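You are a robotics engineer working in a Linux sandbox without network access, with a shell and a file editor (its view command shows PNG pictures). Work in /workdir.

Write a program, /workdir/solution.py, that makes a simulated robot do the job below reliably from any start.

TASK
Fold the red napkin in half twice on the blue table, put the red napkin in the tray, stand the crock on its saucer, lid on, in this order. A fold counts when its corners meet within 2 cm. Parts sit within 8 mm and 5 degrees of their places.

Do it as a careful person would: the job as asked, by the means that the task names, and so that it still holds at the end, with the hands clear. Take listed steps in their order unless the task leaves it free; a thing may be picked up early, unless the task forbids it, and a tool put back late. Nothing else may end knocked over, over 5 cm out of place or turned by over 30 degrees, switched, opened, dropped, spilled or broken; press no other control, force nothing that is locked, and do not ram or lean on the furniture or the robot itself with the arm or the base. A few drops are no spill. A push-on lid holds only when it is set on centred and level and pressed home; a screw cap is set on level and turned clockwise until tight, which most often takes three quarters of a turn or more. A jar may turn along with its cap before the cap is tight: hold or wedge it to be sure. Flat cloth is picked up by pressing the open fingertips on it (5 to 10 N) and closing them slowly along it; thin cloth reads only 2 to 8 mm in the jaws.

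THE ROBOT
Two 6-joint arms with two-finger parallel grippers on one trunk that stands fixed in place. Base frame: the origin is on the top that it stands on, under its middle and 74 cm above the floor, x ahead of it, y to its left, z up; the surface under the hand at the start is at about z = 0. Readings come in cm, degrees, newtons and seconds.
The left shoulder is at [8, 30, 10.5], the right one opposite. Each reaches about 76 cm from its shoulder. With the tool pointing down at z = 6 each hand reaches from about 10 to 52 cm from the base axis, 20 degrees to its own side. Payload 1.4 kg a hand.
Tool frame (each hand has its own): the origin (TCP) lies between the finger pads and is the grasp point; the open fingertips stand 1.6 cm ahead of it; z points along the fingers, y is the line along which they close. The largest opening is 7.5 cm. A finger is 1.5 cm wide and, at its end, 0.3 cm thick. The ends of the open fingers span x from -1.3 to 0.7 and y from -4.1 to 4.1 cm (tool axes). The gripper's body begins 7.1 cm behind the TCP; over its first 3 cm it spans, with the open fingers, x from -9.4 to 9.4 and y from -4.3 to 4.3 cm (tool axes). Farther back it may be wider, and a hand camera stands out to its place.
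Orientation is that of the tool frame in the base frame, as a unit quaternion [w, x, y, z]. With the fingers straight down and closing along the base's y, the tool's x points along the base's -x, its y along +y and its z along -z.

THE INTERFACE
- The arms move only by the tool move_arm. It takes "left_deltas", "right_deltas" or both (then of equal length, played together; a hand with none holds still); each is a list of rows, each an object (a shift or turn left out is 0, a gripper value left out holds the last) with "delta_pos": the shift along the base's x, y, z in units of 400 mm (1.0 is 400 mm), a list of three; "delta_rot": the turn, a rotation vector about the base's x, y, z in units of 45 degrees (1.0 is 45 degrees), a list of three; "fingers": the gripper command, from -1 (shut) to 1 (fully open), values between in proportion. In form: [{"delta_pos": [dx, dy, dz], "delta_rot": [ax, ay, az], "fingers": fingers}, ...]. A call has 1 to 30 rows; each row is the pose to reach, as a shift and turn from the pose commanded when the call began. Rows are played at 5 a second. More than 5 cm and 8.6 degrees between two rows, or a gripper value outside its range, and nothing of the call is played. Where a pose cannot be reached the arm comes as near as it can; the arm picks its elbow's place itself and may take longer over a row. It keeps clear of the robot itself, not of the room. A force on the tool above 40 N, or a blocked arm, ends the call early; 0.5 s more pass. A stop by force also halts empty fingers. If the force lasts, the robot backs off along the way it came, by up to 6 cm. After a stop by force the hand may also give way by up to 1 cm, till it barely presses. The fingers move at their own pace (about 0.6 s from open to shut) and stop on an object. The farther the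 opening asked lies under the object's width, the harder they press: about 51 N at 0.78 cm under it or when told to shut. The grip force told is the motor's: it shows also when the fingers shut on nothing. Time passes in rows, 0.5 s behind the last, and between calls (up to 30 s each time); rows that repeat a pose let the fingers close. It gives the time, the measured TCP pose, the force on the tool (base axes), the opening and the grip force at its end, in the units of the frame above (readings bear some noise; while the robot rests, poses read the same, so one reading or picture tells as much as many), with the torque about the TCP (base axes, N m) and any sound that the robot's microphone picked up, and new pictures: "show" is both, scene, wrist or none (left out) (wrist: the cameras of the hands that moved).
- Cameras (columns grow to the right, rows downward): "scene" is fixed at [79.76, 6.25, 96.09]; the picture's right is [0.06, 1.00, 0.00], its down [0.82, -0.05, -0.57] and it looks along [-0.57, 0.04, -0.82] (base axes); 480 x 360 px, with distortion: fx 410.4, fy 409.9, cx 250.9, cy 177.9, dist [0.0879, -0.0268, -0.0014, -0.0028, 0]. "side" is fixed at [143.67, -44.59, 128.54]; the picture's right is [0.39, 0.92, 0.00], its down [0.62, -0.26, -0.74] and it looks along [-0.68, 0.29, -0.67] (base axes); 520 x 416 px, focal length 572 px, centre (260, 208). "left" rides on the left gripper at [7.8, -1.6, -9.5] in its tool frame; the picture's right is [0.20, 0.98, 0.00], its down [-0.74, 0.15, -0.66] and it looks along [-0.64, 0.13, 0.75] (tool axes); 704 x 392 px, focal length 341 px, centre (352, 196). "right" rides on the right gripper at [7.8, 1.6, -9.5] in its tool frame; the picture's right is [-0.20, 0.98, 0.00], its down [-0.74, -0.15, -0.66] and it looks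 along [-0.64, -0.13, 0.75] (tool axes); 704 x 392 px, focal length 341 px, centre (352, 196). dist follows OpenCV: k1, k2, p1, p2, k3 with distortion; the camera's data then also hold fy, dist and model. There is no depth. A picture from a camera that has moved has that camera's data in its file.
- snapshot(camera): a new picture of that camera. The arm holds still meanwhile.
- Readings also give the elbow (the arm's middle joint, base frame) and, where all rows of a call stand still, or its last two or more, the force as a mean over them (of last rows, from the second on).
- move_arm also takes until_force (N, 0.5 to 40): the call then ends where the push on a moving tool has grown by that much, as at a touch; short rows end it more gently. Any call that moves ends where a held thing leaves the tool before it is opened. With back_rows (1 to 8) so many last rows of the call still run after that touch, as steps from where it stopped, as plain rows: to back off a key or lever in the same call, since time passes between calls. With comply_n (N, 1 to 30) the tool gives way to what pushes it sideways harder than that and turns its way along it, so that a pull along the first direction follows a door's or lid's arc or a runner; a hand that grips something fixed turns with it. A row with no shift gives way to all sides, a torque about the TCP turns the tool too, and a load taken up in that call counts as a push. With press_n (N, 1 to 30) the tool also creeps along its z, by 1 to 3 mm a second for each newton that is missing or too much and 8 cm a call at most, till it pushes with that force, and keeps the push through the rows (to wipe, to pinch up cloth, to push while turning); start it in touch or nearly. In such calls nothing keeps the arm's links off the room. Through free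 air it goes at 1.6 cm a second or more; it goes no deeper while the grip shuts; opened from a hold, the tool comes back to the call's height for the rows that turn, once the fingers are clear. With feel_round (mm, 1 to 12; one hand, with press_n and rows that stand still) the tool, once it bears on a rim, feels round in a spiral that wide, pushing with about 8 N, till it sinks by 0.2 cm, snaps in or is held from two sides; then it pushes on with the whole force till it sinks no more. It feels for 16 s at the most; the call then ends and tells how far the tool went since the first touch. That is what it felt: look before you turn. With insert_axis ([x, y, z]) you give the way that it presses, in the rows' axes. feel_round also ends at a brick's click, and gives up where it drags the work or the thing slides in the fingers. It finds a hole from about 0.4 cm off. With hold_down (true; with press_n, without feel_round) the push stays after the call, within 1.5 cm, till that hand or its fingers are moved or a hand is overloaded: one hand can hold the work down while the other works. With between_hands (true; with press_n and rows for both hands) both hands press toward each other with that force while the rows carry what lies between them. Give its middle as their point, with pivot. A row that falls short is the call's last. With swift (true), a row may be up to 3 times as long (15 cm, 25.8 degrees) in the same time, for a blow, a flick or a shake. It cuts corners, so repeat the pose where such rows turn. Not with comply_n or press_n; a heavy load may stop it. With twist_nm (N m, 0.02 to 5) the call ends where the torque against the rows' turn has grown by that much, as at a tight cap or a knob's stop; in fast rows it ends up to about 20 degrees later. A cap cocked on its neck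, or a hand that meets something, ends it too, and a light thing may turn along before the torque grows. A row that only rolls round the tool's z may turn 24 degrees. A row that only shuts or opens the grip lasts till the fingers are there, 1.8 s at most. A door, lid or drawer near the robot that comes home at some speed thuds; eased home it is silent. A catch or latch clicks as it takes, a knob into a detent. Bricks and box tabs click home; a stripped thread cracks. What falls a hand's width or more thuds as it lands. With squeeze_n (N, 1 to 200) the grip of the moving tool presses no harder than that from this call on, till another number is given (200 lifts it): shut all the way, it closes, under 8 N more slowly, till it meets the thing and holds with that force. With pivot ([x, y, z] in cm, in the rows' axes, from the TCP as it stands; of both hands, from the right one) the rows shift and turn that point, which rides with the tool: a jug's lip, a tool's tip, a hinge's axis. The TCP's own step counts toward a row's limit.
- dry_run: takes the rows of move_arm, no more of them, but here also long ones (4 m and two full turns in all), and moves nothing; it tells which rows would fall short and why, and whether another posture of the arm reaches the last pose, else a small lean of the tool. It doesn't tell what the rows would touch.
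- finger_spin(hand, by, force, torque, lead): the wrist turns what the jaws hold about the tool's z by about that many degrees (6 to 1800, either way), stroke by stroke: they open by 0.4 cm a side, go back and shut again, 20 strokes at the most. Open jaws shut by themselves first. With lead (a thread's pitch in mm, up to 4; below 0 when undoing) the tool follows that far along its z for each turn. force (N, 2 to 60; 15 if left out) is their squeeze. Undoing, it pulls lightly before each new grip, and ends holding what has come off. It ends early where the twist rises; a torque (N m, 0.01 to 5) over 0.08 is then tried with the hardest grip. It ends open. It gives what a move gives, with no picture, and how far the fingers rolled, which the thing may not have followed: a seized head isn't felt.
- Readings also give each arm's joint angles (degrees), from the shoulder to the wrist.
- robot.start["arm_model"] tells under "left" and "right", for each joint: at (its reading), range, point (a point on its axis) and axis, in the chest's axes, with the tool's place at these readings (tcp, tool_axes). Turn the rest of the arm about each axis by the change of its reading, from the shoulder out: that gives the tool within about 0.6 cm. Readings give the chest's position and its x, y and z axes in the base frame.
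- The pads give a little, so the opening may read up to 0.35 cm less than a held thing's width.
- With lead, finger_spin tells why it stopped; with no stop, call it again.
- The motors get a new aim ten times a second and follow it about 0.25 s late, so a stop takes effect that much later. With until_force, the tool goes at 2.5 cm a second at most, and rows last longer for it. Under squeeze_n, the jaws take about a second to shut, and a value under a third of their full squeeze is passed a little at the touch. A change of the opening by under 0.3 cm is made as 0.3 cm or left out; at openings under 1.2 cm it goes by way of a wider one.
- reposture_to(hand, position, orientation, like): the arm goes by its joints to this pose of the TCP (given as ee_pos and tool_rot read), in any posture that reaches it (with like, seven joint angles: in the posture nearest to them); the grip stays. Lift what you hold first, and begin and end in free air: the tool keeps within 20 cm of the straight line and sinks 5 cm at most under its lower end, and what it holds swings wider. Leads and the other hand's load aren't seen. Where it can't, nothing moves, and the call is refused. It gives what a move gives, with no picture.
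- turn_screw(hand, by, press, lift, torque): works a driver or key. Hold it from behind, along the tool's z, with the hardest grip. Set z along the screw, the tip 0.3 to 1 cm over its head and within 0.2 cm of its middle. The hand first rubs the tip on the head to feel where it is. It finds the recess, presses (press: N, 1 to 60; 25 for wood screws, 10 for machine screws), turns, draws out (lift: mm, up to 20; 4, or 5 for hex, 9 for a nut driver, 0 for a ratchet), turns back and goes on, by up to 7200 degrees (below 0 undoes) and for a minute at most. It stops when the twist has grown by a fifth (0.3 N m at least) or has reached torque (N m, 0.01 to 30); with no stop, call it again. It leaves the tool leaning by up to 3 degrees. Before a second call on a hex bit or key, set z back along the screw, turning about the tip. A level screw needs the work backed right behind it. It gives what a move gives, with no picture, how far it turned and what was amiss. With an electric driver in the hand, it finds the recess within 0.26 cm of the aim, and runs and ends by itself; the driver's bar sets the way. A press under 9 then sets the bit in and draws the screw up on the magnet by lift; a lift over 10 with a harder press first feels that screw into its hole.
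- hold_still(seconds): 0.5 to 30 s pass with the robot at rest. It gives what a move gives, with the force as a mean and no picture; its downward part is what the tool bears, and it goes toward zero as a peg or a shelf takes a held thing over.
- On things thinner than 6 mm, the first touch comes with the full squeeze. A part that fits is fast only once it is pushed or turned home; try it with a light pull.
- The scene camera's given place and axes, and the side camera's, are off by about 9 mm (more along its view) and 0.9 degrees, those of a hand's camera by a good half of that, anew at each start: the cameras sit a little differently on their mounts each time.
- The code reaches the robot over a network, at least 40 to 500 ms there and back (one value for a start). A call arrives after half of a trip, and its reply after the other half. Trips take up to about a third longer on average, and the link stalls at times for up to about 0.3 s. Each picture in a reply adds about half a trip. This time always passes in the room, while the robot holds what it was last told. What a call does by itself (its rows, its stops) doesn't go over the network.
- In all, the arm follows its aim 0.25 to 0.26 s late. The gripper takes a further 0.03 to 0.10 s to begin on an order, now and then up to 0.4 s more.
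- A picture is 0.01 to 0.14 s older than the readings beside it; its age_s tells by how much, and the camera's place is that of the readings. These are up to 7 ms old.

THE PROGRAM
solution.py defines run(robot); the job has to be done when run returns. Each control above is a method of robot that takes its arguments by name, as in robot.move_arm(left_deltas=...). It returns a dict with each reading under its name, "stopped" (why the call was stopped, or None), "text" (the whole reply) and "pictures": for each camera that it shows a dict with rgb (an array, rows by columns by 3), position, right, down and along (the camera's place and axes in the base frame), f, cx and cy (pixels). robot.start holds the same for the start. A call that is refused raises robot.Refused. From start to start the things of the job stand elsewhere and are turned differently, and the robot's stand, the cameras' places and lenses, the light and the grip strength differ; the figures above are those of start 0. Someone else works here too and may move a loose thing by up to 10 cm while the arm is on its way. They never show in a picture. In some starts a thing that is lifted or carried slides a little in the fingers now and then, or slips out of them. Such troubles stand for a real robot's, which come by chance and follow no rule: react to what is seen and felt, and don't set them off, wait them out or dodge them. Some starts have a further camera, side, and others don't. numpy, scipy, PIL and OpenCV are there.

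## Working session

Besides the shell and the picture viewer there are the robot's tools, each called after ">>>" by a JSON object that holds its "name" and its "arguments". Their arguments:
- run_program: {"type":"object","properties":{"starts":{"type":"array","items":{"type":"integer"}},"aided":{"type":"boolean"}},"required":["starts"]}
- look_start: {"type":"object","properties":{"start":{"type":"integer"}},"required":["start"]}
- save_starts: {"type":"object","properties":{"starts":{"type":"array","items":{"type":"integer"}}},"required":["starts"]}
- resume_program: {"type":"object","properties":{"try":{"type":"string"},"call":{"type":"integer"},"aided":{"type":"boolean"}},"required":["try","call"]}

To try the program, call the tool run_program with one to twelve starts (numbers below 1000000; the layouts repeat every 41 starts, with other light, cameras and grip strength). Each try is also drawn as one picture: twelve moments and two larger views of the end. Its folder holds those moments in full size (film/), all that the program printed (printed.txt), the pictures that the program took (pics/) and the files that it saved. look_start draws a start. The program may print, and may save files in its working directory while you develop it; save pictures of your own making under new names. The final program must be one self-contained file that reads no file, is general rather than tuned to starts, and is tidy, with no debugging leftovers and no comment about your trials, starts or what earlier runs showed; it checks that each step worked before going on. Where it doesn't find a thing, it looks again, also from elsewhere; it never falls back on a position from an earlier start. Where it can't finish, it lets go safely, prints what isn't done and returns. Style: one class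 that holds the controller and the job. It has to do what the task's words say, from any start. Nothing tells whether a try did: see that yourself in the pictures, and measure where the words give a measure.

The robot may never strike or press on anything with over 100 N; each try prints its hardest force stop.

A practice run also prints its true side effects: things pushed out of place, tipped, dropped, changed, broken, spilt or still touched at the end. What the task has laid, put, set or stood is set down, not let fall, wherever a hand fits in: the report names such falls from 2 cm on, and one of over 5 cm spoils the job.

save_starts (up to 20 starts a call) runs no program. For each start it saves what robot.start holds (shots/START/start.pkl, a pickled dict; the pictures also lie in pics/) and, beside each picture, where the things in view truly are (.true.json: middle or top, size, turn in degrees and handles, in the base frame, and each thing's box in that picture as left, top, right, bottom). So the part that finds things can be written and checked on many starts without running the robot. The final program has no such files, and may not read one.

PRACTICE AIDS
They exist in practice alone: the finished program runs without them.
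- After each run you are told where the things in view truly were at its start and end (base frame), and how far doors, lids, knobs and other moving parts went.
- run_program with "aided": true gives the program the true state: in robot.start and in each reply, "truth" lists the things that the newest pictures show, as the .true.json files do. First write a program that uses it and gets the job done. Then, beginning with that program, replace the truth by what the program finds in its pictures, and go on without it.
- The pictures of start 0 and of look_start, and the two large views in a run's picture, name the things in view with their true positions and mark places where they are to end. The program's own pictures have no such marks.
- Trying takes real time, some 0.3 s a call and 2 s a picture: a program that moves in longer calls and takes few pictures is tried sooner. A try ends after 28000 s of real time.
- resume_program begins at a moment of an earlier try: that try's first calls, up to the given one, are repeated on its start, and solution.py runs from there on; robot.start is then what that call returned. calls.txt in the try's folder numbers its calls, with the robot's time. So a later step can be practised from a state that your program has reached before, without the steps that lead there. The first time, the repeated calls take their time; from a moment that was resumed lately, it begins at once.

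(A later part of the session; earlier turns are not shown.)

```bash
cd /workdir; cat dev/p2_vision.py; cat dev/p3_cloth.py
```

```text
# ---------------------------------------------------------------- cameras and colours

CAMERA_AT = {"left": vec(7.83, -1.6, -9.5), "right": vec(7.83, 1.6, -9.5)}
CAMERA_AXES = {"left": np.array([[0.203, 0.979, 0], [-0.739, 0.153, -0.656], [-0.642, 0.133, 0.755]]),
               "right": np.array([[-0.203, 0.979, 0], [-0.739, -0.153, -0.656], [-0.642, -0.133, 0.755]])}
HAND_LENS = {"f": 340.7, "fy": 340.7, "cx": 352.0, "cy": 196.0, "dist": None}
FINGER = np.array([[0.6, 0, 1.7], [0.6, 0.4, 1.7], [-0.7, 0, 1.7], [0.6, 2.9, -5.9], [0.6, 0, -7.1],
                   [0.6, 2.9, -7.1], [-7, 0, -7.1], [-7, 2.9, -7.1]])


def project(view, points):
    """Pixels and depths of points."""
    d = (np.asarray(points, float) - view["at"]) @ view["axes"].T
    depth = d[..., 2]
    x, y = d[..., 0] / np.maximum(depth, 0.5), d[..., 1] / np.maximum(depth, 0.5)
    if view["dist"] is not None:
        k1, k2, p1, p2, k3 = view["dist"]
        r2 = np.minimum(x * x + y * y, 1.5)
        k = 1 + r2 * (k1 + r2 * (k2 + r2 * k3))
        x, y = x * k + 2 * p1 * x * y + p2 * (r2 + 2 * x * x), y * k + p1 * (r2 + 2 * y * y) + 2 * p2 * x * y
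    return np.stack([view["cx"] + view["f"] * x, view["cy"] + view["fy"] * y], -1), depth


def sample(image, uv, fill=0):
    uv = np.clip(np.asarray(uv, np.float32) - 0.5, -9, 9999)
    if uv.ndim == 2:
        return sample(image, uv[None] + 0.5, fill)[0]
    return cv2.remap(image, uv[..., 0], uv[..., 1], cv2.INTER_LINEAR, borderValue=(fill,) * 4)


def plane(origin, step, shape, z):
    """Points of a level grid; rows run along x and columns along y."""
    i, j = np.indices(shape)
    return np.dstack([origin[0] + i * step, origin[1] + j * step, np.full(shape, float(z))])


def unhidden(at, axes, width, margin):
    """Pixels of a hand camera (placed in the tool frame) that the fingers leave free."""
    free = np.ones((392, 704), np.uint8)
    for side in (-1, 1):
        uv = project(dict(HAND_LENS, at=at, axes=axes), (FINGER + [0, width / 2, 0]) * [1, side, 1])[0]
        cv2.fillConvexPoly(free, cv2.convexHull(uv.astype(np.int32)), 0)
    free[335:, 150:570] = 0
    return cv2.erode(free, np.ones((2 * margin + 1,) * 2, np.uint8))


def tints(rgb):
    """Log red/green, log blue/green and log brightness, each relative to the blue table."""
    im = cv2.GaussianBlur(rgb.astype(np.float32), (0, 0), 0.6) + 4
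    log = np.log(im)
    t = np.dstack([log[..., 0] - log[..., 1], log[..., 2] - log[..., 1], log[..., 1]])
    coarse = t[::3, ::3]
    blue = (coarse[..., 1] - coarse[..., 0] > 0.08) & (coarse[..., 2] > 4.0)
    table = np.median(coarse[blue], axis=0) if blue.sum() > 200 else vec(-0.16, 0.07, 4.66)
    return t - table.astype(np.float32)


def step_up(x, lo, hi):
    return np.clip((x - lo) / (hi - lo), 0, 1)


def materials(t):
    """How much each pixel looks like each material."""
    a, b, light = t[..., 0], t[..., 1], t[..., 2]
    redness, warmth = a + 1.3 * b, a - b
    lit = step_up(light, -1.5, -1.1)
    return {"table": step_up(-warmth, -0.22, -0.12) * step_up(light, -0.9, -0.6),
            "clay": step_up(a, 0.45, 0.58) * step_up(-b, 0.28, 0.38) * step_up(-redness, -0.45, -0.3) * lit,
            "rust": step_up(a, 0.32, 0.45) * step_up(-b, 0.15, 0.25) * step_up(-redness, -0.5, -0.35) * lit,
            "wood": step_up(-b, 0.3, 0.4) * step_up(a, 0.24, 0.3) * step_up(-a, -0.6, -0.5) * step_up(light, -0.8, -0.5),
            "cream": step_up(-b, 0.08, 0.15) * step_up(b, -0.42, -0.35) * step_up(-a, -0.36, -0.3) * step_up(light, -0.1, 0.15),
            "glaze": step_up(-b, 0.15, 0.22) * step_up(b, -0.48, -0.4) * step_up(-a, -0.42, -0.35) * lit,
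            "red": step_up(redness, 0.25, 0.45) * step_up(a, 0.45, 0.6) * step_up(light + a, -1.1, -0.7)}


# ---------------------------------------------------------------- the tray and the crockery

SIZES = {"saucer": (7.0, 1.6), "lid": (5.4, 4.0), "crock": (5.3, 6.5)}  # radius and height
RIMS = {"saucer": (7.0, 1.5), "lid": (5.4, 1.2), "crock": (4.75, 6.5)}  # the same of the edge that is measured
TRAY = (12.5, 2.0)  # mean half side and height of its rim
STUFF = {"saucer": "cream", "lid": "clay", "crock": "glaze", "tray": "wood"}  # what lies inside that edge
MAP_ORIGIN, MAP_STEP, MAP_SHAPE = (-12.0, -100.0), 0.5, (200, 400)


def ring(middle, radius, z=0.0):
    a = np.linspace(0, 2 * np.pi, 48, endpoint=False)
    return np.c_[middle[0] + radius * np.cos(a), middle[1] + radius * np.sin(a), np.full(48, z)]


def outline(name, place):
    """Points round a thing's rim; place is its foot's x, y and z or, of the tray, x, y, turn and excess length."""
    if name in RIMS:
        return ring(place, RIMS[name][0], place[2] + RIMS[name][1])
    s = np.linspace(-0.85, 0.85, 16)
    one = np.ones(16)
    rim = np.vstack([np.c_[one, s], np.c_[-s, one], np.c_[-one, -s], np.c_[s, -one]])
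    rim = rim * (TRAY[0] + vec(1, -1) * place[3])
    return np.c_[rim, np.full(64, TRAY[1])] @ turn(UP, place[2]).T + vec(place[0], place[1], 0)


def overhead(view, kinds, z):
    """Material maps of a picture, drawn on the level at height z; zero where it shows nothing."""
    points = plane(MAP_ORIGIN, MAP_STEP, MAP_SHAPE, z)
    uv, depth = project(view, points)
    steep = (view["at"][2] - z) / np.linalg.norm(points - view["at"], axis=2)
    seen = sample(view["free"].astype(np.float32), uv) * (depth > 3) * (steep > 0.35)
    return [(sample(view["is"][k], uv) * seen).astype(np.float32) for k in kinds]


def band(image, inner, outer):
    r = np.hypot(*(np.indices((41, 41)) - 20.0)) * MAP_STEP
    kernel = ((r >= inner) & (r <= outer)).astype(np.float32)
    return cv2.filter2D(image, -1, kernel / kernel.sum(), borderType=cv2.BORDER_CONSTANT)


def likeness(view, name):
    """Map of how well the picture shows the thing at each place, from 0 to 1."""
    if name == "crock":
        glaze, rust, table = overhead(view, ("glaze", "rust", "table"), 6.3)
        fit = np.clip(band(glaze - table - rust, 0, 4), 0, 1) * np.minimum(1, 3 * band(rust, 4.4, 6.2))
        return np.clip(fit, 0, 1) * np.clip(2.5 * band(table, 6.5, 8.5), 0, 1)
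    if name == "napkin":
        red, table = overhead(view, ("red", "table"), 2)
        return np.clip(4 * band(red, 0, 6), 0, 1) * np.clip(1 - band(table, 0, 4), 0, 1)
    stuff, table = overhead(view, (STUFF[name], "table"), 1.5)
    if name == "tray":
        return np.clip(band(stuff - 2 * table, 0, 10), 0, 1)
    r = RIMS[name][0]
    return np.clip(band(stuff - table, 0, r - 0.5), 0, 1) * np.clip(1.3 * band(table - stuff, r + 0.8, r + 2.5), 0, 1)


def spot(views, name, taken=()):
    """Where the pictures best agree on a thing, or None."""
    maps = [likeness(v, name) for v in views]
    xy = plane(MAP_ORIGIN, MAP_STEP, MAP_SHAPE, 0)[..., :2]
    total = cv2.GaussianBlur(sum(cv2.dilate(m, np.ones((7, 7))) ** 2 for m in maps), (0, 0), 3)
    for place, radius in taken:
        total[np.linalg.norm(xy - place[:2], axis=2) < radius] = 0
    peak = xy[np.unravel_index(total.argmax(), total.shape)]
    weight = sum(m ** 3 for m in maps) * (np.linalg.norm(xy - peak, axis=2) < (8 if name == "tray" else 4))
    if total.max() < 0.15 or weight.sum() <= 0:
        return None
    place = (xy * weight[..., None]).sum((0, 1)) / weight.sum()
    return tray_turn(views, place) if name == "tray" else vec(*place, 0)


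def tray_turn(views, near):
    """The tray's middle and turn, from a rough middle."""
    evidence = sum(w - t for w, t in (overhead(v, ("wood", "table"), 1.5) for v in views))
    i, j = np.round((near - MAP_ORIGIN) / MAP_STEP).astype(int)
    patch = np.tanh(np.pad(evidence, 50)[i:i + 101, j:j + 101])
    grid = (np.indices((69, 69)) - 34.0).transpose(1, 2, 0) * MAP_STEP
    best = (-np.inf,)
    for angle in range(-45, 45, 3):
        inside = np.abs(grid @ turn(UP, angle)[:2, :2]).max(2) < TRAY[0]
        fit = cv2.matchTemplate(patch, inside.astype(np.float32), cv2.TM_CCORR)
        shift = np.array(np.unravel_index(fit.argmax(), fit.shape)) - 16
        best = max(best, (fit.max(), *(MAP_ORIGIN + (np.array([i, j]) + shift) * MAP_STEP), angle))
    return vec(*best[1:], 0)


def rim_edges(view, name, place, reach):
    """Rim points that the picture shows: their indices, pixels and normals."""
    rim = outline(name, place)
    uv, depth = project(view, rim)
    along = project(view, rim + 0.01 * (np.roll(rim, -1, 0) - np.roll(rim, 1, 0)))[0] - uv
    if name == "tray":
        along = project(view, rim + 0.01 * np.repeat(rim[1::16] - rim[::16], 16, axis=0))[0] - uv
    normal = np.c_[-along[:, 1], along[:, 0]] / (np.linalg.norm(along, axis=1)[:, None] + 1e-9)
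    offsets = np.arange(-reach - 4, reach + 4.1, 0.5)
    line = uv[:, None] + normal[:, None] * offsets[:, None]
    warm, free = sample(view["warm"], line), sample(view["free"], line)
    stuff, table = sample(view["is"][STUFF[name]], line), sample(view["is"]["table"], line)
    inner = np.maximum(stuff[:, 2:-14], stuff[:, 5:-11])
    outer = np.maximum(table[:, 16:], warm[:, 16:] < -2)
    if name == "lid":
        outer = np.maximum(outer, sample(view["is"]["glaze"], line)[:, 16:])
    if name == "crock":
        warm, rust = -60 * sample(view["tints"][..., 0], line), sample(view["is"]["rust"], line)
        outer = np.maximum(rust[:, 10:-6], rust[:, 12:-4])
    drop = (warm[:, 6:-10] - warm[:, 10:-6]) * (inner > 0.4) * (outer > 0.4) * free[:, 16:] * free[:, :-16]
    rows = np.arange(len(rim))
    k = np.clip(drop.argmax(1), 1, drop.shape[1] - 2)
    a, m, b = drop[rows, k - 1], drop[rows, k], drop[rows, k + 1]
    found = uv + normal * (offsets[8 + k] + 0.5 * np.clip(0.5 * (a - b) / (a - 2 * m + b - 1e-6), -0.5, 0.5))[:, None]
    # On the near side the wall under the rim would be taken for it.
    outward = rim - vec(place[0], place[1], rim[0, 2])
    sight = view["at"] - rim
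    facing = (outward * sight).sum(1) / np.linalg.norm(outward, axis=1) / sight[:, 2]
    limit = 0.3 if name == "tray" else 1.5
    good = (m > 7) & (depth > 4) & (facing < limit) & (sight[:, 2] > 0.4 * np.linalg.norm(sight, axis=1))
    return rows[good], found[good], normal[good]


def measure(views, name, place):
    """A thing's place fitted to its rim in the pictures, from a rough one; None if it is not there."""
    place = np.array(place, float)
    free = 3 if name == "tray" else 2

    def misfit(x):
        rim = outline(name, np.r_[x, place[free:]])
        return np.concatenate([((project(v, rim[k])[0] - uv) * normal).sum(1) for v, k, uv, normal in seen])
    for reach in (22, 10, 5):
        seen = [(v, *rim_edges(v, name, place, reach)) for v in views]
        if sum(len(s[1]) for s in seen) < 12:
            return None
        fit = optimize.least_squares(misfit, place[:free], loss="cauchy", f_scale=reach / 4)
        place[:free] = fit.x
    snug = np.concatenate([s[1] for s in seen])[np.abs(fit.fun) < 2.5]
    return place if len(set(snug)) >= 14 else None


def fingertips(view):
    """Pixels of the two open fingertips in a hand picture, where they stand out."""
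    grey = cv2.GaussianBlur(view["rgb"].max(2), (0, 0), 0.8).astype(np.float32)
    camera = dict(HAND_LENS, at=CAMERA_AT[view["name"]], axes=CAMERA_AXES[view["name"]])
    found = {}
    for side in (-1, 1):
        u, v = project(camera, tip_point(side, view["width"]))[0].astype(int)
        patch = grey[v - 42:v + 75, u - 55:u + 55]
        dark = np.percentile(patch[-25:], 15)
        level = min(dark + 28, (dark + np.percentile(patch[:40], 30)) / 2)
        count, labels = cv2.connectedComponents((patch < level).astype(np.uint8))
        if not labels[-1].any() or level < dark + 14:
            continue
        rows, cols = np.nonzero(labels == np.bincount(labels[-1][labels[-1] > 0]).argmax())
        top = rows.min()
        if top > 2 and (rows == top + 6).sum() < 18 and 10 < (rows == top + 25).sum() < 42:
            found[side] = vec(cols[rows < top + 3].mean() + u - 54.5, top + v - 42)
    return found


def tip_point(side, width):
    return vec(0.5, side * (width / 2 + 0.22), 1.63)


# ---------------------------------------------------------------- the napkin

SIDE = 31.2
CELL, CELLS = 0.25, 320  # the grid on which the napkin is mapped


def table_top(views):
    """Mask of the blue table on the coarse map."""
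    votes = sum(overhead(v, ("table",), 0)[0] * (1 if v["name"] in HANDS else 0.2) for v in views)
    blue = cv2.morphologyEx((votes > 0.9).astype(np.uint8), cv2.MORPH_OPEN, np.ones((9, 9), np.uint8))
    count, labels, stats, _ = cv2.connectedComponentsWithStats(blue)
    cells = np.argwhere(labels == 1 + stats[1:, cv2.CC_STAT_AREA].argmax())[:, ::-1]
    return cv2.fillConvexPoly(np.zeros_like(blue), cv2.convexHull(cells.astype(np.int32)), 1)


def distance_to(name, place, xy):
    """Level distance from points to a rigid thing; negative inside it."""
    if name in RIMS:
        return np.linalg.norm(xy - place[:2], axis=-1) - SIZES[name][0]
    local = np.abs((xy - place[:2]) @ turn(UP, place[2])[:2, :2]) - TRAY[0] - vec(1, -1) * place[3]
    return np.linalg.norm(np.maximum(local, 0), axis=-1) + np.minimum(local.max(-1), 0)


def cloth_evidence(view, points, hidden):
    """For a grid of points: how well the picture shows them, and whether as napkin or as bare table."""
    uv, depth = project(view, points)
    sight = view["at"] - points
    far = np.linalg.norm(sight, axis=2)
    t = sample(view["tints"], uv)
    seen = (sample(view["free"], uv) > 0) & (depth > 3) & (sight[..., 2] > 0.45 * far)
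    for x, y, z, radius in hidden:
        along = np.clip(((vec(x, y, z) - points) * sight).sum(2) / far ** 2, 0, 1)
        seen &= np.linalg.norm(points + along[..., None] * sight - vec(x, y, z), axis=2) > radius
    warmth = t[..., 0] - t[..., 1]
    red = (sample(view["is"]["red"], uv) > 0.5) & seen
    red = cv2.morphologyEx(red.astype(np.uint8), cv2.MORPH_OPEN, np.ones((2, 2), np.uint8))
    near_red = cv2.distanceTransform(1 - red, cv2.DIST_L2, 3) * CELL < 1.9
    cloth = seen & ((red > 0) | near_red & (warmth > 0.2) & (t[..., 1] > -0.36) & (t[..., 2] > -1.5))
    bare = seen & ~cloth & (t[..., 2] > -1.0)
    quality = view["f"] / far * (sight[..., 2] / far) ** 2
    return quality * cloth, quality * bare


class Silhouette:
    """The napkin as it lies, seen from above."""

    def __init__(self, middle):
        self.points = plane(middle[:2] - CELL * CELLS / 2, CELL, (CELLS, CELLS), middle[2])
        self.xy = self.points[..., :2]
        self.cloth, self.bare = np.zeros((2, CELLS, CELLS))
        self.mask = np.zeros((CELLS, CELLS), bool)

    def add(self, view, hidden):
        cloth, bare = cloth_evidence(view, self.points, hidden)
        self.cloth, self.bare = np.maximum(self.cloth, cloth), np.maximum(self.bare, bare)
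        mask = cv2.morphologyEx((self.cloth > self.bare).astype(np.uint8), cv2.MORPH_CLOSE, np.ones((3, 3), np.uint8))
        mask = cv2.morphologyEx(ndimage.binary_fill_holes(mask).astype(np.uint8), cv2.MORPH_OPEN, np.ones((3, 3), np.uint8))
        count, labels, stats, _ = cv2.connectedComponentsWithStats(cv2.dilate(mask, np.ones((3, 3), np.uint8)))
        if count > 1:
            self.mask = (labels == 1 + stats[1:, cv2.CC_STAT_AREA].argmax()) & (mask > 0)

    def area(self):
        return self.mask.sum() * CELL ** 2

    def cells(self):
        return self.xy[self.mask]

    def doubtful(self, quality):
        """Points along the outline that no picture has shown well."""
        edge = cv2.morphologyEx(self.mask.astype(np.uint8), cv2.MORPH_GRADIENT, np.ones((7, 7), np.uint8)) > 0
        return self.points[edge & (np.maximum(self.cloth, self.bare) < quality)]

    def inward(self, point, radius=4.0):
        """The way from a point of the outline into the cloth."""
        cells = self.cells()
        return unit(cells[np.linalg.norm(cells - point, axis=1) < radius].mean(0) - point)

    def outline(self):
        contours = cv2.findContours(self.mask.astype(np.uint8), cv2.RETR_EXTERNAL, cv2.CHAIN_APPROX_NONE)[0]
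        return self.xy[0, 0] + CELL * np.vstack(contours)[:, 0, ::-1]

    def corners(self):
        """The corners of the four straight sides that fit the outline, in order round it."""
        rim = self.outline()
        box = cv2.boxPoints(cv2.minAreaRect(rim.astype(np.float32))).astype(float)
        for reach in (2.5, 1.2, 0.7):
            lines = []
            for a, b in zip(box, np.roll(box, -1, 0)):
                along = unit(b - a)
                s, off = (rim - a) @ along, (rim - a) @ (-along[1], along[0])
                used = (s > 1) & (s < np.linalg.norm(b - a) - 1) & (np.abs(off) < reach)
                if used.sum() > 12:
                    fit = cv2.fitLine(rim[used].astype(np.float32), cv2.DIST_L1, 0, 0.01, 0.01)[:, 0].astype(float)
                    along, a = fit[:2], fit[2:]
                normal = vec(-along[1], along[0])
                normal *= np.sign(normal @ (a - box.mean(0)))
                lines.append([*normal, normal @ a + CELL / 2])
            lines = np.array(lines)
            box = np.array([np.linalg.solve(lines[[k - 1, k], :2], lines[[k - 1, k], 2]) for k in range(4)])
        return box
```

```bash
cd /workdir; cat dev/p4_base.py; cat dev/p5_spread.py
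```

```text
# ---------------------------------------------------------------- controller and job

class Unfinished(Exception):
    """A step of the job could not be done."""


REST = {"left": vec(20, -15, 65, 80, 0, 0), "right": vec(-20, -15, 65, 80, 0, 0)}
HOME = joints("left", vec(39, 30, 11), DOWN)  # the posture at which the tool's place reads true
SPREAD = np.r_[0.4, 0.4, 0.4, 2.3, 1.3, 2.2, np.full(3, 0.38), np.full(3, 0.35), np.full(3, 0.17)]


class Job:
    def __init__(self, robot):
        self.robot = robot
        self.state = robot.start
        self.errors = {h: np.zeros(15) for h in HANDS}
        self.errors.update(scene=np.zeros(6), side=np.zeros(6))
        self.aim = {h: self.reading(h) for h in HANDS}
        self.jaws = {h: 7.5 for h in HANDS}
        self.places = {}
        self.lookouts = {}

    # ------------------------------------------------------------ moving

    def reading(self, hand):
        return vec(*self.state[hand + "_ee_pos"]), from_quat(self.state[hand + "_tool_rot"])

    def angles(self, hand):
        return joints(hand, *self.reading(hand))

    def pose(self, hand):
        return self.true(hand, self.angles(hand))

    def shift(self, hand, e):
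        return forward(hand, HOME)[0] - forward(hand, HOME + e[:6])[0] + e[12:]

    def true(self, hand, q, errors=None):
        """Where the tool truly is at these readings; the errors are of joints, camera mount and tool."""
        e = self.errors[hand] if errors is None else errors
        p, R = forward(hand, q + e[:6])
        return p + self.shift(hand, e), R

    def width(self, hand):
        return self.state[hand + "_width"]

    def command(self, hand, p, R):
        """Joint readings that truly put the tool at p, turned as nearly to R as the arm reaches."""
        offsets = self.errors[hand][:6]
        p = p - self.shift(hand, self.errors[hand])
        axis = np.cross(vec(*(p[:2] - BASE[hand]), 0), UP)
        for extra in sorted(np.arange(-50, 125, 1.5), key=abs):
            leaning = turn(axis, extra) @ R
            q = joints(hand, p, leaning)
            for _ in range(3):
                if q is not None and abs(q[5]) > 113:
                    leaning = turn(leaning[:, 2], math.copysign(112, q[5]) - q[5]) @ leaning
                    q = joints(hand, p, leaning)
            if q is not None and slack(q - offsets) > 0 and unhindered(hand, q):
                return q - offsets
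        raise Unfinished("a place is out of reach")

    def play(self, tracks, jaws=None, rest=0, **options):
        """Send each hand through its joint angles, a row each; jaws gives openings in cm, one or one a row."""
        count = max(len(t) for t in tracks.values()) + rest
        for first in range(0, count, 30):
            rows = {}
            for hand, track in tracks.items():
                p0, R0 = self.aim[hand]
                opening = np.broadcast_to((jaws or {}).get(hand, self.jaws[hand]), count)
                rows[hand + "_deltas"] = []
                for k in range(first, min(count, first + 30)):
                    p, R = self.aim[hand] = forward(hand, track[min(k, len(track) - 1)])
                    self.jaws[hand] = float(opening[k])
                    rows[hand + "_deltas"].append({"delta_pos": ((p - p0) / 40).tolist(),
                                                   "delta_rot": (rotvec(R @ R0.T) / 45).tolist(),
                                                   "fingers": min(1.0, self.jaws[hand] / 3.75 - 1)})
            self.state = self.robot.move_arm(**rows, **options)
            if self.state["stopped"] or "out of reach" in self.state["text"]:
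                for hand in tracks:
                    self.aim[hand] = self.reading(hand)
                return False
        return True

    def thin(self, routes, step):
        """Rows along finely sampled joint routes, none longer than step cm or the matching turn."""
        lengths = []
        for hand, route in routes.items():
            poses = [forward(hand, q) for q in route]
            lengths.append([max(np.linalg.norm(b[0] - a[0]) / step,
                                np.linalg.norm(rotvec(b[1] @ a[1].T)) / max(7.5, 1.65 * step))
                            for a, b in zip(poses, poses[1:])])
        way = np.r_[0, np.cumsum(np.max(lengths, axis=0) + 1e-6)]
        marks = np.linspace(0, way[-1], math.ceil(way[-1]) + 1)[1:]
        return {h: np.array([np.interp(marks, way, j) for j in np.transpose(r)]).T for h, r in routes.items()}

    def aimed(self, hand):
        return joints(hand, *self.aim[hand])

    def swing(self, goals, jaws=None, step=8.0, **options):
        """Go by the joints to these angles, with empty hands or in free air."""
        routes = {}
        for hand, goal in goals.items():
            route = np.linspace(self.aimed(hand), goal, 21)
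            floor = min(forward(hand, route[0])[0][2], forward(hand, goal)[0][2], 14)
            for q in route[1:-1]:
                while forward(hand, q)[0][2] < floor and q[1] > -30:
                    q[1] -= 1
            routes[hand] = route
        return self.play(self.thin(routes, step), jaws, swift=step > 4.6, **options)

    def glide(self, ways, jaws=None, step=4.0, **options):
        """Take each hand in straight lines through its list of true poses."""
        routes = {}
        for hand, way in ways.items():
            way = [self.true(hand, self.aimed(hand))] + list(way)
            route = [self.aimed(hand)]
            for (p0, R0), (p1, R1) in zip(way, way[1:]):
                spin = rotvec(R1 @ R0.T)
                for s in np.linspace(0, 1, 9)[1:]:
                    R = Rotation.from_rotvec(spin * s, degrees=True).as_matrix() @ R0
                    route.append(self.command(hand, p0 + (p1 - p0) * s, R))
            routes[hand] = route
        return self.play(self.thin(routes, step), jaws, **options)

    def settle(self, goals, within=0.15, tries=3):
        """Take out what the soft joints lag behind these true poses."""
        for _ in range(tries):
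            tracks = {}
            for hand, (p, R) in goals.items():
                if np.linalg.norm(self.pose(hand)[0] - p) > within:
                    tracks[hand] = [self.aimed(hand) + np.clip(self.command(hand, p, R) - self.angles(hand), -2, 2)]
                    tracks[hand][0][3] = min(tracks[hand][0][3], 87.0)
            if not tracks or not self.play(tracks):
                break

    def hold(self, jaws, rows=1, **options):
        return self.play({h: [self.aimed(h)] * rows for h in jaws}, jaws, **options)

    # ------------------------------------------------------------ seeing

    def placed(self, view, errors=None):
        """The view with its camera where it truly was."""
        e = self.errors[view["name"]] if errors is None else errors
        if view["name"] in HANDS:
            p, R = self.true(view["name"], view["q"], e)
            at, axes = self.mount(view["name"], e)
            return dict(view, at=p + R @ at, axes=axes @ R.T)
        spin = Rotation.from_rotvec(e[3:], degrees=True).as_matrix()
        return dict(view, at=view["given"][0] + e[:3], axes=view["given"][1] @ spin.T)

    def mount(self, hand, errors=None):
        e = self.errors[hand] if errors is None else errors
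        return CAMERA_AT[hand] + e[6:9], CAMERA_AXES[hand] @ Rotation.from_rotvec(e[9:12], degrees=True).as_matrix().T

    def view(self, name, picture):
        rgb = np.asarray(picture["rgb"])
        smooth = cv2.GaussianBlur(rgb.astype(np.float32), (0, 0), 0.8)
        view = {"name": name, "rgb": rgb, "f": picture["f"], "fy": picture.get("fy", picture["f"]),
                "cx": picture["cx"], "cy": picture["cy"], "dist": picture.get("dist"),
                "given": (vec(*picture["position"]), np.array([picture["right"], picture["down"], picture["along"]])),
                "tints": tints(rgb), "warm": smooth[..., 0] - smooth[..., 2], "free": np.ones(rgb.shape[:2], np.uint8)}
        view["is"] = materials(view["tints"])
        if name in HANDS:
            view["q"], view["width"] = self.angles(name), self.width(name)
            view["free"] = unhidden(*self.mount(name), view["width"], 7 if self.errors[name].any() else 20)
        return self.placed(view)

    def look(self, name):
        return self.view(name, self.robot.snapshot(camera=name)["pictures"][name])

    def lookout_table(self, hand):
        """Random postures at base angle 0 from which the hand camera looks downward."""
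        if hand not in self.lookouts:
            rng = np.random.default_rng(0)
            rows = []
            for q in rng.uniform([0, -28, 32, 55, -55, -112], [0, 65, 125, 82, 55, 112], (4000, 6)):
                p, R = forward(hand, q)
                at, axes = p + R @ CAMERA_AT[hand], CAMERA_AXES[hand] @ R.T
                if p[2] > 13 and at[2] > 17 and axes[2, 2] < -0.45 and p[0] > 16:
                    rows.append((q, at - vec(*BASE[hand], 0), axes, p[2]))
            self.lookouts[hand] = [np.array(column) for column in zip(*rows)]
        return self.lookouts[hand]

    def lookout(self, hand, points, width, unlike=(), other=None, above=13):
        """Joint angles from which the hand camera shows these points best."""
        qs, at, axes, height = self.lookout_table(hand)
        free = unhidden(*self.mount(hand), width, 18)
        free[:14], free[-14:], free[:, :14], free[:, -14:] = 0, 0, 0, 0
        local = points[::1 + len(points) // 24] - vec(*BASE[hand], 0)
        ranked = []
        for az in np.clip(heading(local.mean(0)) + np.arange(-30, 31, 10), -95, 95):
            sight = (local @ turn(UP, az))[None] - at[:, None]
            d = sight @ axes.transpose(0, 2, 1)
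            uv = (vec(352, 196) + 340.7 * d[..., :2] / np.maximum(d[..., 2:], 0.5)).astype(int)
            seen = free[np.clip(uv[..., 1], 0, 391), np.clip(uv[..., 0], 0, 703)]
            far = np.linalg.norm(sight, axis=2)
            merit = (seen * np.minimum(1, 30 / far) * (sight[..., 2] / far) ** 2).mean(1) * seen.mean(1) ** 2
            q = qs + vec(az, 0, 0, 0, 0, 0)
            score = merit * np.exp(-np.abs(q - self.aimed(hand)).max(1) / 400) * (height > above)
            for used in unlike:
                score = score * step_up(np.abs(q - used).max(1), 0, 110)
            ranked += [(score[i], q[i]) for i in np.argsort(-score)[:40]]
        others = body(OTHER[hand], self.aimed(OTHER[hand]) if other is None else other)
        for score, q in sorted(ranked, key=lambda r: -r[0]):
            way = np.linspace(q, self.aimed(hand), 7)[:5]
            if all(gap(body(hand, on_way), others) > APART + 1 and unhindered(hand, on_way) for on_way in way):
                return q - self.errors[hand][:6]
        return REST[hand]

    # ------------------------------------------------------------ finding the things, and the arms' errors

    def visit(self, goals, width=7.5):
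        """Pictures from the hand cameras at these joint angles."""
        self.swing(goals, {h: width for h in goals}, step=9.0, rest=1)
        return [self.look(h) for h in goals]

    def find_things(self, views):
        taken = []
        for name, room in (("tray", 15), ("saucer", 8), ("lid", 7), ("crock", 7), ("napkin", 0)):
            self.places[name] = spot(views, name, taken)
            if self.places[name] is not None:
                taken.append((self.places[name], room))
        return len(taken) == 5

    def survey(self):
        """Find every thing, and fit the errors of joints and cameras to the things' outlines."""
        views = [self.view(n, p) for n, p in self.state["pictures"].items()]
        self.glide({h: [(self.pose(h)[0] + 5 * UP, turn(self.pose(h)[1][:, 1], -15) @ self.pose(h)[1])] for h in HANDS})
        sweep = [(-10, -28, -105), (30, 28, 105), (70, -28, -105), (-30, 28, 105), (20, 0, 0), (85, 28, 105)]
        for k, (az, side, roll) in enumerate(sweep):
            views += self.visit({h: vec(az, -10, 65, 82, side, roll) * MIRROR[h] for h in HANDS})
            if k in (1, 2):
                views += [self.look(n) for n in ("scene", "side") if n in self.robot.start["pictures"]]
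            if k and self.find_things(views):
                break
        else:
            raise Unfinished("not found: " + ", ".join(n for n, p in self.places.items() if p is None))
        self.calibrate(views, (30, 14, 7))
        used = {h: [v["q"] for v in views if v["name"] == h] for h in HANDS}
        for k in range(4):
            goals = {}
            for hand in HANDS:
                near = sorted(STUFF, key=lambda n: np.linalg.norm(self.places[n][:2] - BASE[hand]))
                near = [n for n in near if np.linalg.norm(self.places[n][:2] - BASE[hand]) < 48] or near[:1]
                name = near[k % len(near)]
                goals[hand] = self.lookout(hand, outline(name, self.places[name])[::4], 7.5, used[hand][1:],
                                           goals.get(OTHER[hand], REST[OTHER[hand]]))
                used[hand].append(goals[hand])
            views += self.visit(goals)
        self.calibrate(views, (14, 7, 4))
        self.top = table_top([self.placed(v) for v in views])

    def calibrate(self, views, reaches):
        """Least squares over the errors of arms and cameras and the places of the rigid things."""
        names = list(self.errors) + list(STUFF)
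        value = lambda n: self.errors[n] if n in self.errors else self.places[n]
        ends = np.cumsum([len(value(n)) for n in names])
        part = {n: np.arange(end - len(value(n)), end) for n, end in zip(names, ends)}
        x = np.concatenate([value(n) for n in names])
        mean, spread = x.copy(), np.full(len(x), 3.0)
        for n in self.errors:
            mean[part[n]], spread[part[n]] = 0, SPREAD if n in HANDS else 0.6
        spread[[part[n][2] for n in RIMS]] = 0.01
        tips = {(h, side): [] for h in HANDS for side in (-1, 1)}
        for view in views:
            if view["name"] in HANDS and view["width"] > 7.3:
                for side, uv in view.setdefault("tips", fingertips(view)).items():
                    tips[view["name"], side].append(uv)

        def tip_misfit(hand, side, uv):
            def misfit(x):
                at, axes = self.mount(hand, x[part[hand]])
                return (project(dict(HAND_LENS, at=at, axes=axes), tip_point(side, 7.5))[0] - uv) / 1.2
            return misfit, part[hand][6:12], 99.0, 1.0

        def rim_misfit(view, reach):
            now = self.placed(view, x[part[view["name"]]])
            seen = {n: rim_edges(now, n, x[part[n]], reach if view["name"] in HANDS else reach / 2) for n in STUFF}
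            seen = {n: s for n, s in seen.items() if len(s[0]) > 7}

            def misfit(x):
                now = self.placed(view, x[part[view["name"]]])
                return np.concatenate([((project(now, outline(n, x[part[n]])[k])[0] - uv) * normal).sum(1)
                                       for n, (k, uv, normal) in seen.items()])
            count = sum(len(s[0]) for s in seen.values())
            noise = 1.5 if view["name"] in HANDS else 0.7
            return misfit, np.concatenate([part[n] for n in [view["name"], *seen]]), reach / 3, \
                min(1, 10 / count) / noise ** 2 if count else 0

        for reach in reaches:
            terms = [tip_misfit(h, side, np.median(uv, axis=0)) for (h, side), uv in tips.items() if uv]
            terms += [t for t in (rim_misfit(v, reach) for v in views) if t[3]]
            slopes = [np.transpose([(f(x + 0.01 * (np.arange(len(x)) == i)) - f(x)) * 100 for i in used])
                      for f, used, _, _ in terms]
            for _ in range(6):
                H, g = np.diag(spread ** -2), (x - mean) / spread ** 2
                for (f, used, scale, weight), J in zip(terms, slopes):
                    r = f(x)
                    w = weight / (1 + (r / scale) ** 2)
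                    H[np.ix_(used, used)] += J.T @ (J * w[:, None])
                    g[used] += J.T @ (w * r)
                x = x - np.linalg.solve(H, g)
        for n in names:
            value(n)[:] = x[part[n]]

    # ------------------------------------------------------------ handling cloth

    def clearance(self, xy):
        """Level distance from points to the nearest rigid thing or part of the robot's stand."""
        gaps = [distance_to(n, self.places[n], xy) for n in STUFF] + [np.linalg.norm(xy, axis=-1) - 6]
        gaps += [np.linalg.norm(np.maximum(np.abs(xy - BASE[h]) - (4.5, 10), 0), axis=-1) for h in HANDS]
        return np.min(gaps, axis=0)

    def plan_zone(self):
        """Choose the square of the table on which to lay the napkin out."""
        xy = plane(MAP_ORIGIN, MAP_STEP, MAP_SHAPE, 0)[..., :2]
        room = np.minimum(self.clearance(xy), cv2.distanceTransform(self.top, cv2.DIST_L2, 3) * MAP_STEP + 1)
        room = np.where((self.top > 0) & (xy[..., 0] > 0), room, -50).astype(np.float32)
        grid = (np.indices((91, 91)) - 45.0).transpose(1, 2, 0) * MAP_STEP
        best = (-np.inf,)
        for angle in range(-50, 51, 5):
            axes = turn(UP, angle)[:2, :2]
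            score = cv2.erode(room, (np.abs(grid @ axes).max(2) <= SIDE / 2).astype(np.uint8))
            score = np.minimum(score, 4) + 2 * np.minimum(score, 0)
            for hand, side in zip(HANDS, (1, -1)):
                near, far = (np.linalg.norm(xy + axes @ (u, 14 * side) - BASE[hand], axis=2) for u in (-14, 14))
                score = score - 0.1 * np.maximum(far - 46, 0) - 0.7 * np.maximum(np.maximum(near, far) - 57, 0)
                score = score - 0.25 * np.maximum(19 - near, 0)
                score = score - 0.3 * np.maximum(19 - np.linalg.norm(xy + axes @ (-14, 14 * side), axis=2), 0)
            best = max(best, (score.max() - abs(angle) / 15, *xy[np.unravel_index(score.argmax(), score.shape)], angle))
        self.middle, self.axes = vec(*best[1:3], 0), turn(UP, best[3])
        self.near = min(HANDS, key=lambda h: np.linalg.norm(self.middle[:2] - BASE[h]))
        self.far = OTHER[self.near]

    def at(self, ahead, aside, z, hand):
        """A point given from the middle of that square; aside counts toward this hand's side."""
        return self.middle + self.axes @ vec(ahead, aside if hand == "left" else -aside, z)

    def hidden(self, camera):
        """Balls of the arms that stand between a camera and the table."""
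        return [ball for h in HANDS for ball in body(h, self.angles(h) + self.errors[h][:6])[:6 if h == camera else None]
                if h != camera or ball[2] < 15]

    def map_napkin(self, hands, guess, matters=None, above=13):
        """Picture the napkin with these free hands until its outline is known where it matters."""
        shape = Silhouette(self.middle)
        used = {h: [] for h in hands}
        wanted = guess
        for k in range(4):
            hand = hands[k % len(hands)]
            used[hand].append(self.lookout(hand, wanted, 0.0, used[hand], above=above))
            shape.add(self.visit({hand: used[hand][-1]}, 0.0)[0], self.hidden(hand))
            if k == 0:
                shape.add(self.look("scene"), self.hidden("scene"))
            wanted = shape.doubtful(3.2) if shape.area() > 20 else guess
            if matters:
                wanted = wanted[matters(wanted[:, :2])]
            if len(wanted) < 40:
                break
        return shape

    def stance(self, hand, point, across, opening, other=None, keen=1.0):
        """The tool's turn for a pinch at a point, closing as nearly along a direction as it can; or None."""
        others = body(OTHER[hand], self.aimed(OTHER[hand]) if other is None else other)
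        crockery = np.array([[*self.places["crock"], 2, 6.5], [*self.places["lid"], 0, 4.5]])
        radial = heading(point - BASE[hand])
        options = []
        for yaw in wrap(heading(across) + 90 + np.arange(0, 360, 10) - radial):
            for lean in range(-30, 41, 5):
                R = tool(radial + yaw, lean)
                fingers = point + np.outer((-1, 1), R[:2, 1]) * opening / 2
                cost = keen * abs(wrap(radial + yaw - heading(across) - 90, 180)) / 20 + abs(lean) / 15 + abs(yaw) / 100
                options.append((cost + 5 * max(0, 1.2 - self.clearance(fingers).min()), R))
        for cost, R in sorted(options, key=lambda o: o[0]):
            qs = [joints(hand, vec(*point, z) - 1.6 * R[:, 2] - self.shift(hand, self.errors[hand]), R) for z in (-1, 4)]
            if all(q is not None and slack(q - self.errors[hand][:6]) > 1 and unhindered(hand, q) for q in qs):
                balls = body(hand, qs[0])
                if gap(balls, others) > APART and gap(balls[6:-1], crockery) > 0.5:
                    return R
        return None

    def nudge(self, shifts, step=2.5, **options):
        """Shift the hands' aims, keeping what settle() has made up for."""
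        ways = {}
        for hand, shift in shifts.items():
            p, R = self.true(hand, self.aimed(hand))
            ways[hand] = [(p + shift, R)]
        return self.glide(ways, step=step, **options)

    def tip(self, hand):
        p, R = self.pose(hand)
        return p + 1.6 * R[:, 2]

    def pinch(self, grips, opening, level=0.0):
        """Press the open fingertips on the cloth at each hand's point and turn, shut them slowly and lift."""
        above = lambda z: {h: (vec(*xy, level + z) - 1.6 * R[:, 2], R) for h, (xy, R) in grips.items()}
        self.swing({h: self.command(h, *pose) for h, pose in above(9).items()}, {h: opening for h in grips})
        self.glide({h: [pose] for h, pose in above(1.5).items()}, step=3.0)
        self.settle(above(1.5), within=0.3, tries=1)
        press = {h: 0.2 + 0.023 * np.linalg.norm(xy - BASE[h]) for h, (xy, R) in grips.items()}
        self.nudge({h: (level - press[h] - self.tip(h)[2]) * UP for h in grips}, step=0.7)
        widths = np.r_[np.linspace(opening, 1.3, math.ceil((opening - 1.3) / 1.5) + 1)[1:], 0]
        self.hold({h: widths for h in grips}, len(widths))
        spots = {h: self.tip(h) for h in grips}
        self.nudge({h: (3 + press[h]) * UP for h in grips})
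        return spots

    def holds(self, hand):
        return self.width(hand) > 0.04

    def let_go(self, hands, opening=4.0):
        """Open, draw the fingers up and make sure that no cloth has stayed on them."""
        low = {h: self.pose(h) for h in hands}
        for attempt in range(4):
            self.hold({h: opening for h in hands})
            self.glide({h: [(low[h][0] + 8 * UP, low[h][1])] for h in hands}, step=3.0)
            self.hold({h: 0 for h in hands})
            hands = [h for h in hands if self.holds(h)]
            if not hands:
                return
            self.glide({h: [low[h]] for h in hands}, step=3.0)
            opening = (1.5, 7.5, 4.0, 4.0)[attempt]
        raise Unfinished("the napkin clings to a finger")

    def carry(self, ways, turns, step=4.0, rest=0):
        """Take the fingertips through these points, the tools turned as given where they reach so."""
        poses = {}
        for hand, way in ways.items():
            Rs = [self.true(hand, self.command(hand, p + 1.5 * UP, turns[hand]))[1] for p in way]
            poses[hand] = [(p - 1.6 * R[:, 2], R) for p, R in zip(way, Rs)]
        return self.glide(poses, step=step, rest=rest)

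    def radial(self, hand, p, lean=15):
        return tool(heading(p[:2] - BASE[hand]), lean)

    def take(self, hand, shape, point, inset, opening):
        """Pinch the napkin just inside a point of its outline; where it is held, or None."""
        inward = shape.inward(point)
        point = point + inset * inward
        R = self.stance(hand, point, inward, opening)
        if R is None:
            return None
        spot = self.pinch({hand: (point, R)}, opening)[hand]
        return spot if self.holds(hand) else None

    def stretch(self, middle, turns, span):
        """Draw the hands apart until the cloth between them is taut; the span at which it is."""
        pair = lambda s: {h: [middle + self.axes[:, 1] * side * s / 2] for h, side in zip(HANDS, (1, -1))}
        while span < 44:
            self.carry(pair(span), turns, rest=1)
            got = (self.tip("left") - self.tip("right")) @ self.axes[:, 1]
            if span - got > 2.5 or not all(map(self.holds, HANDS)):
                break
            span += 4.5
        return got
```

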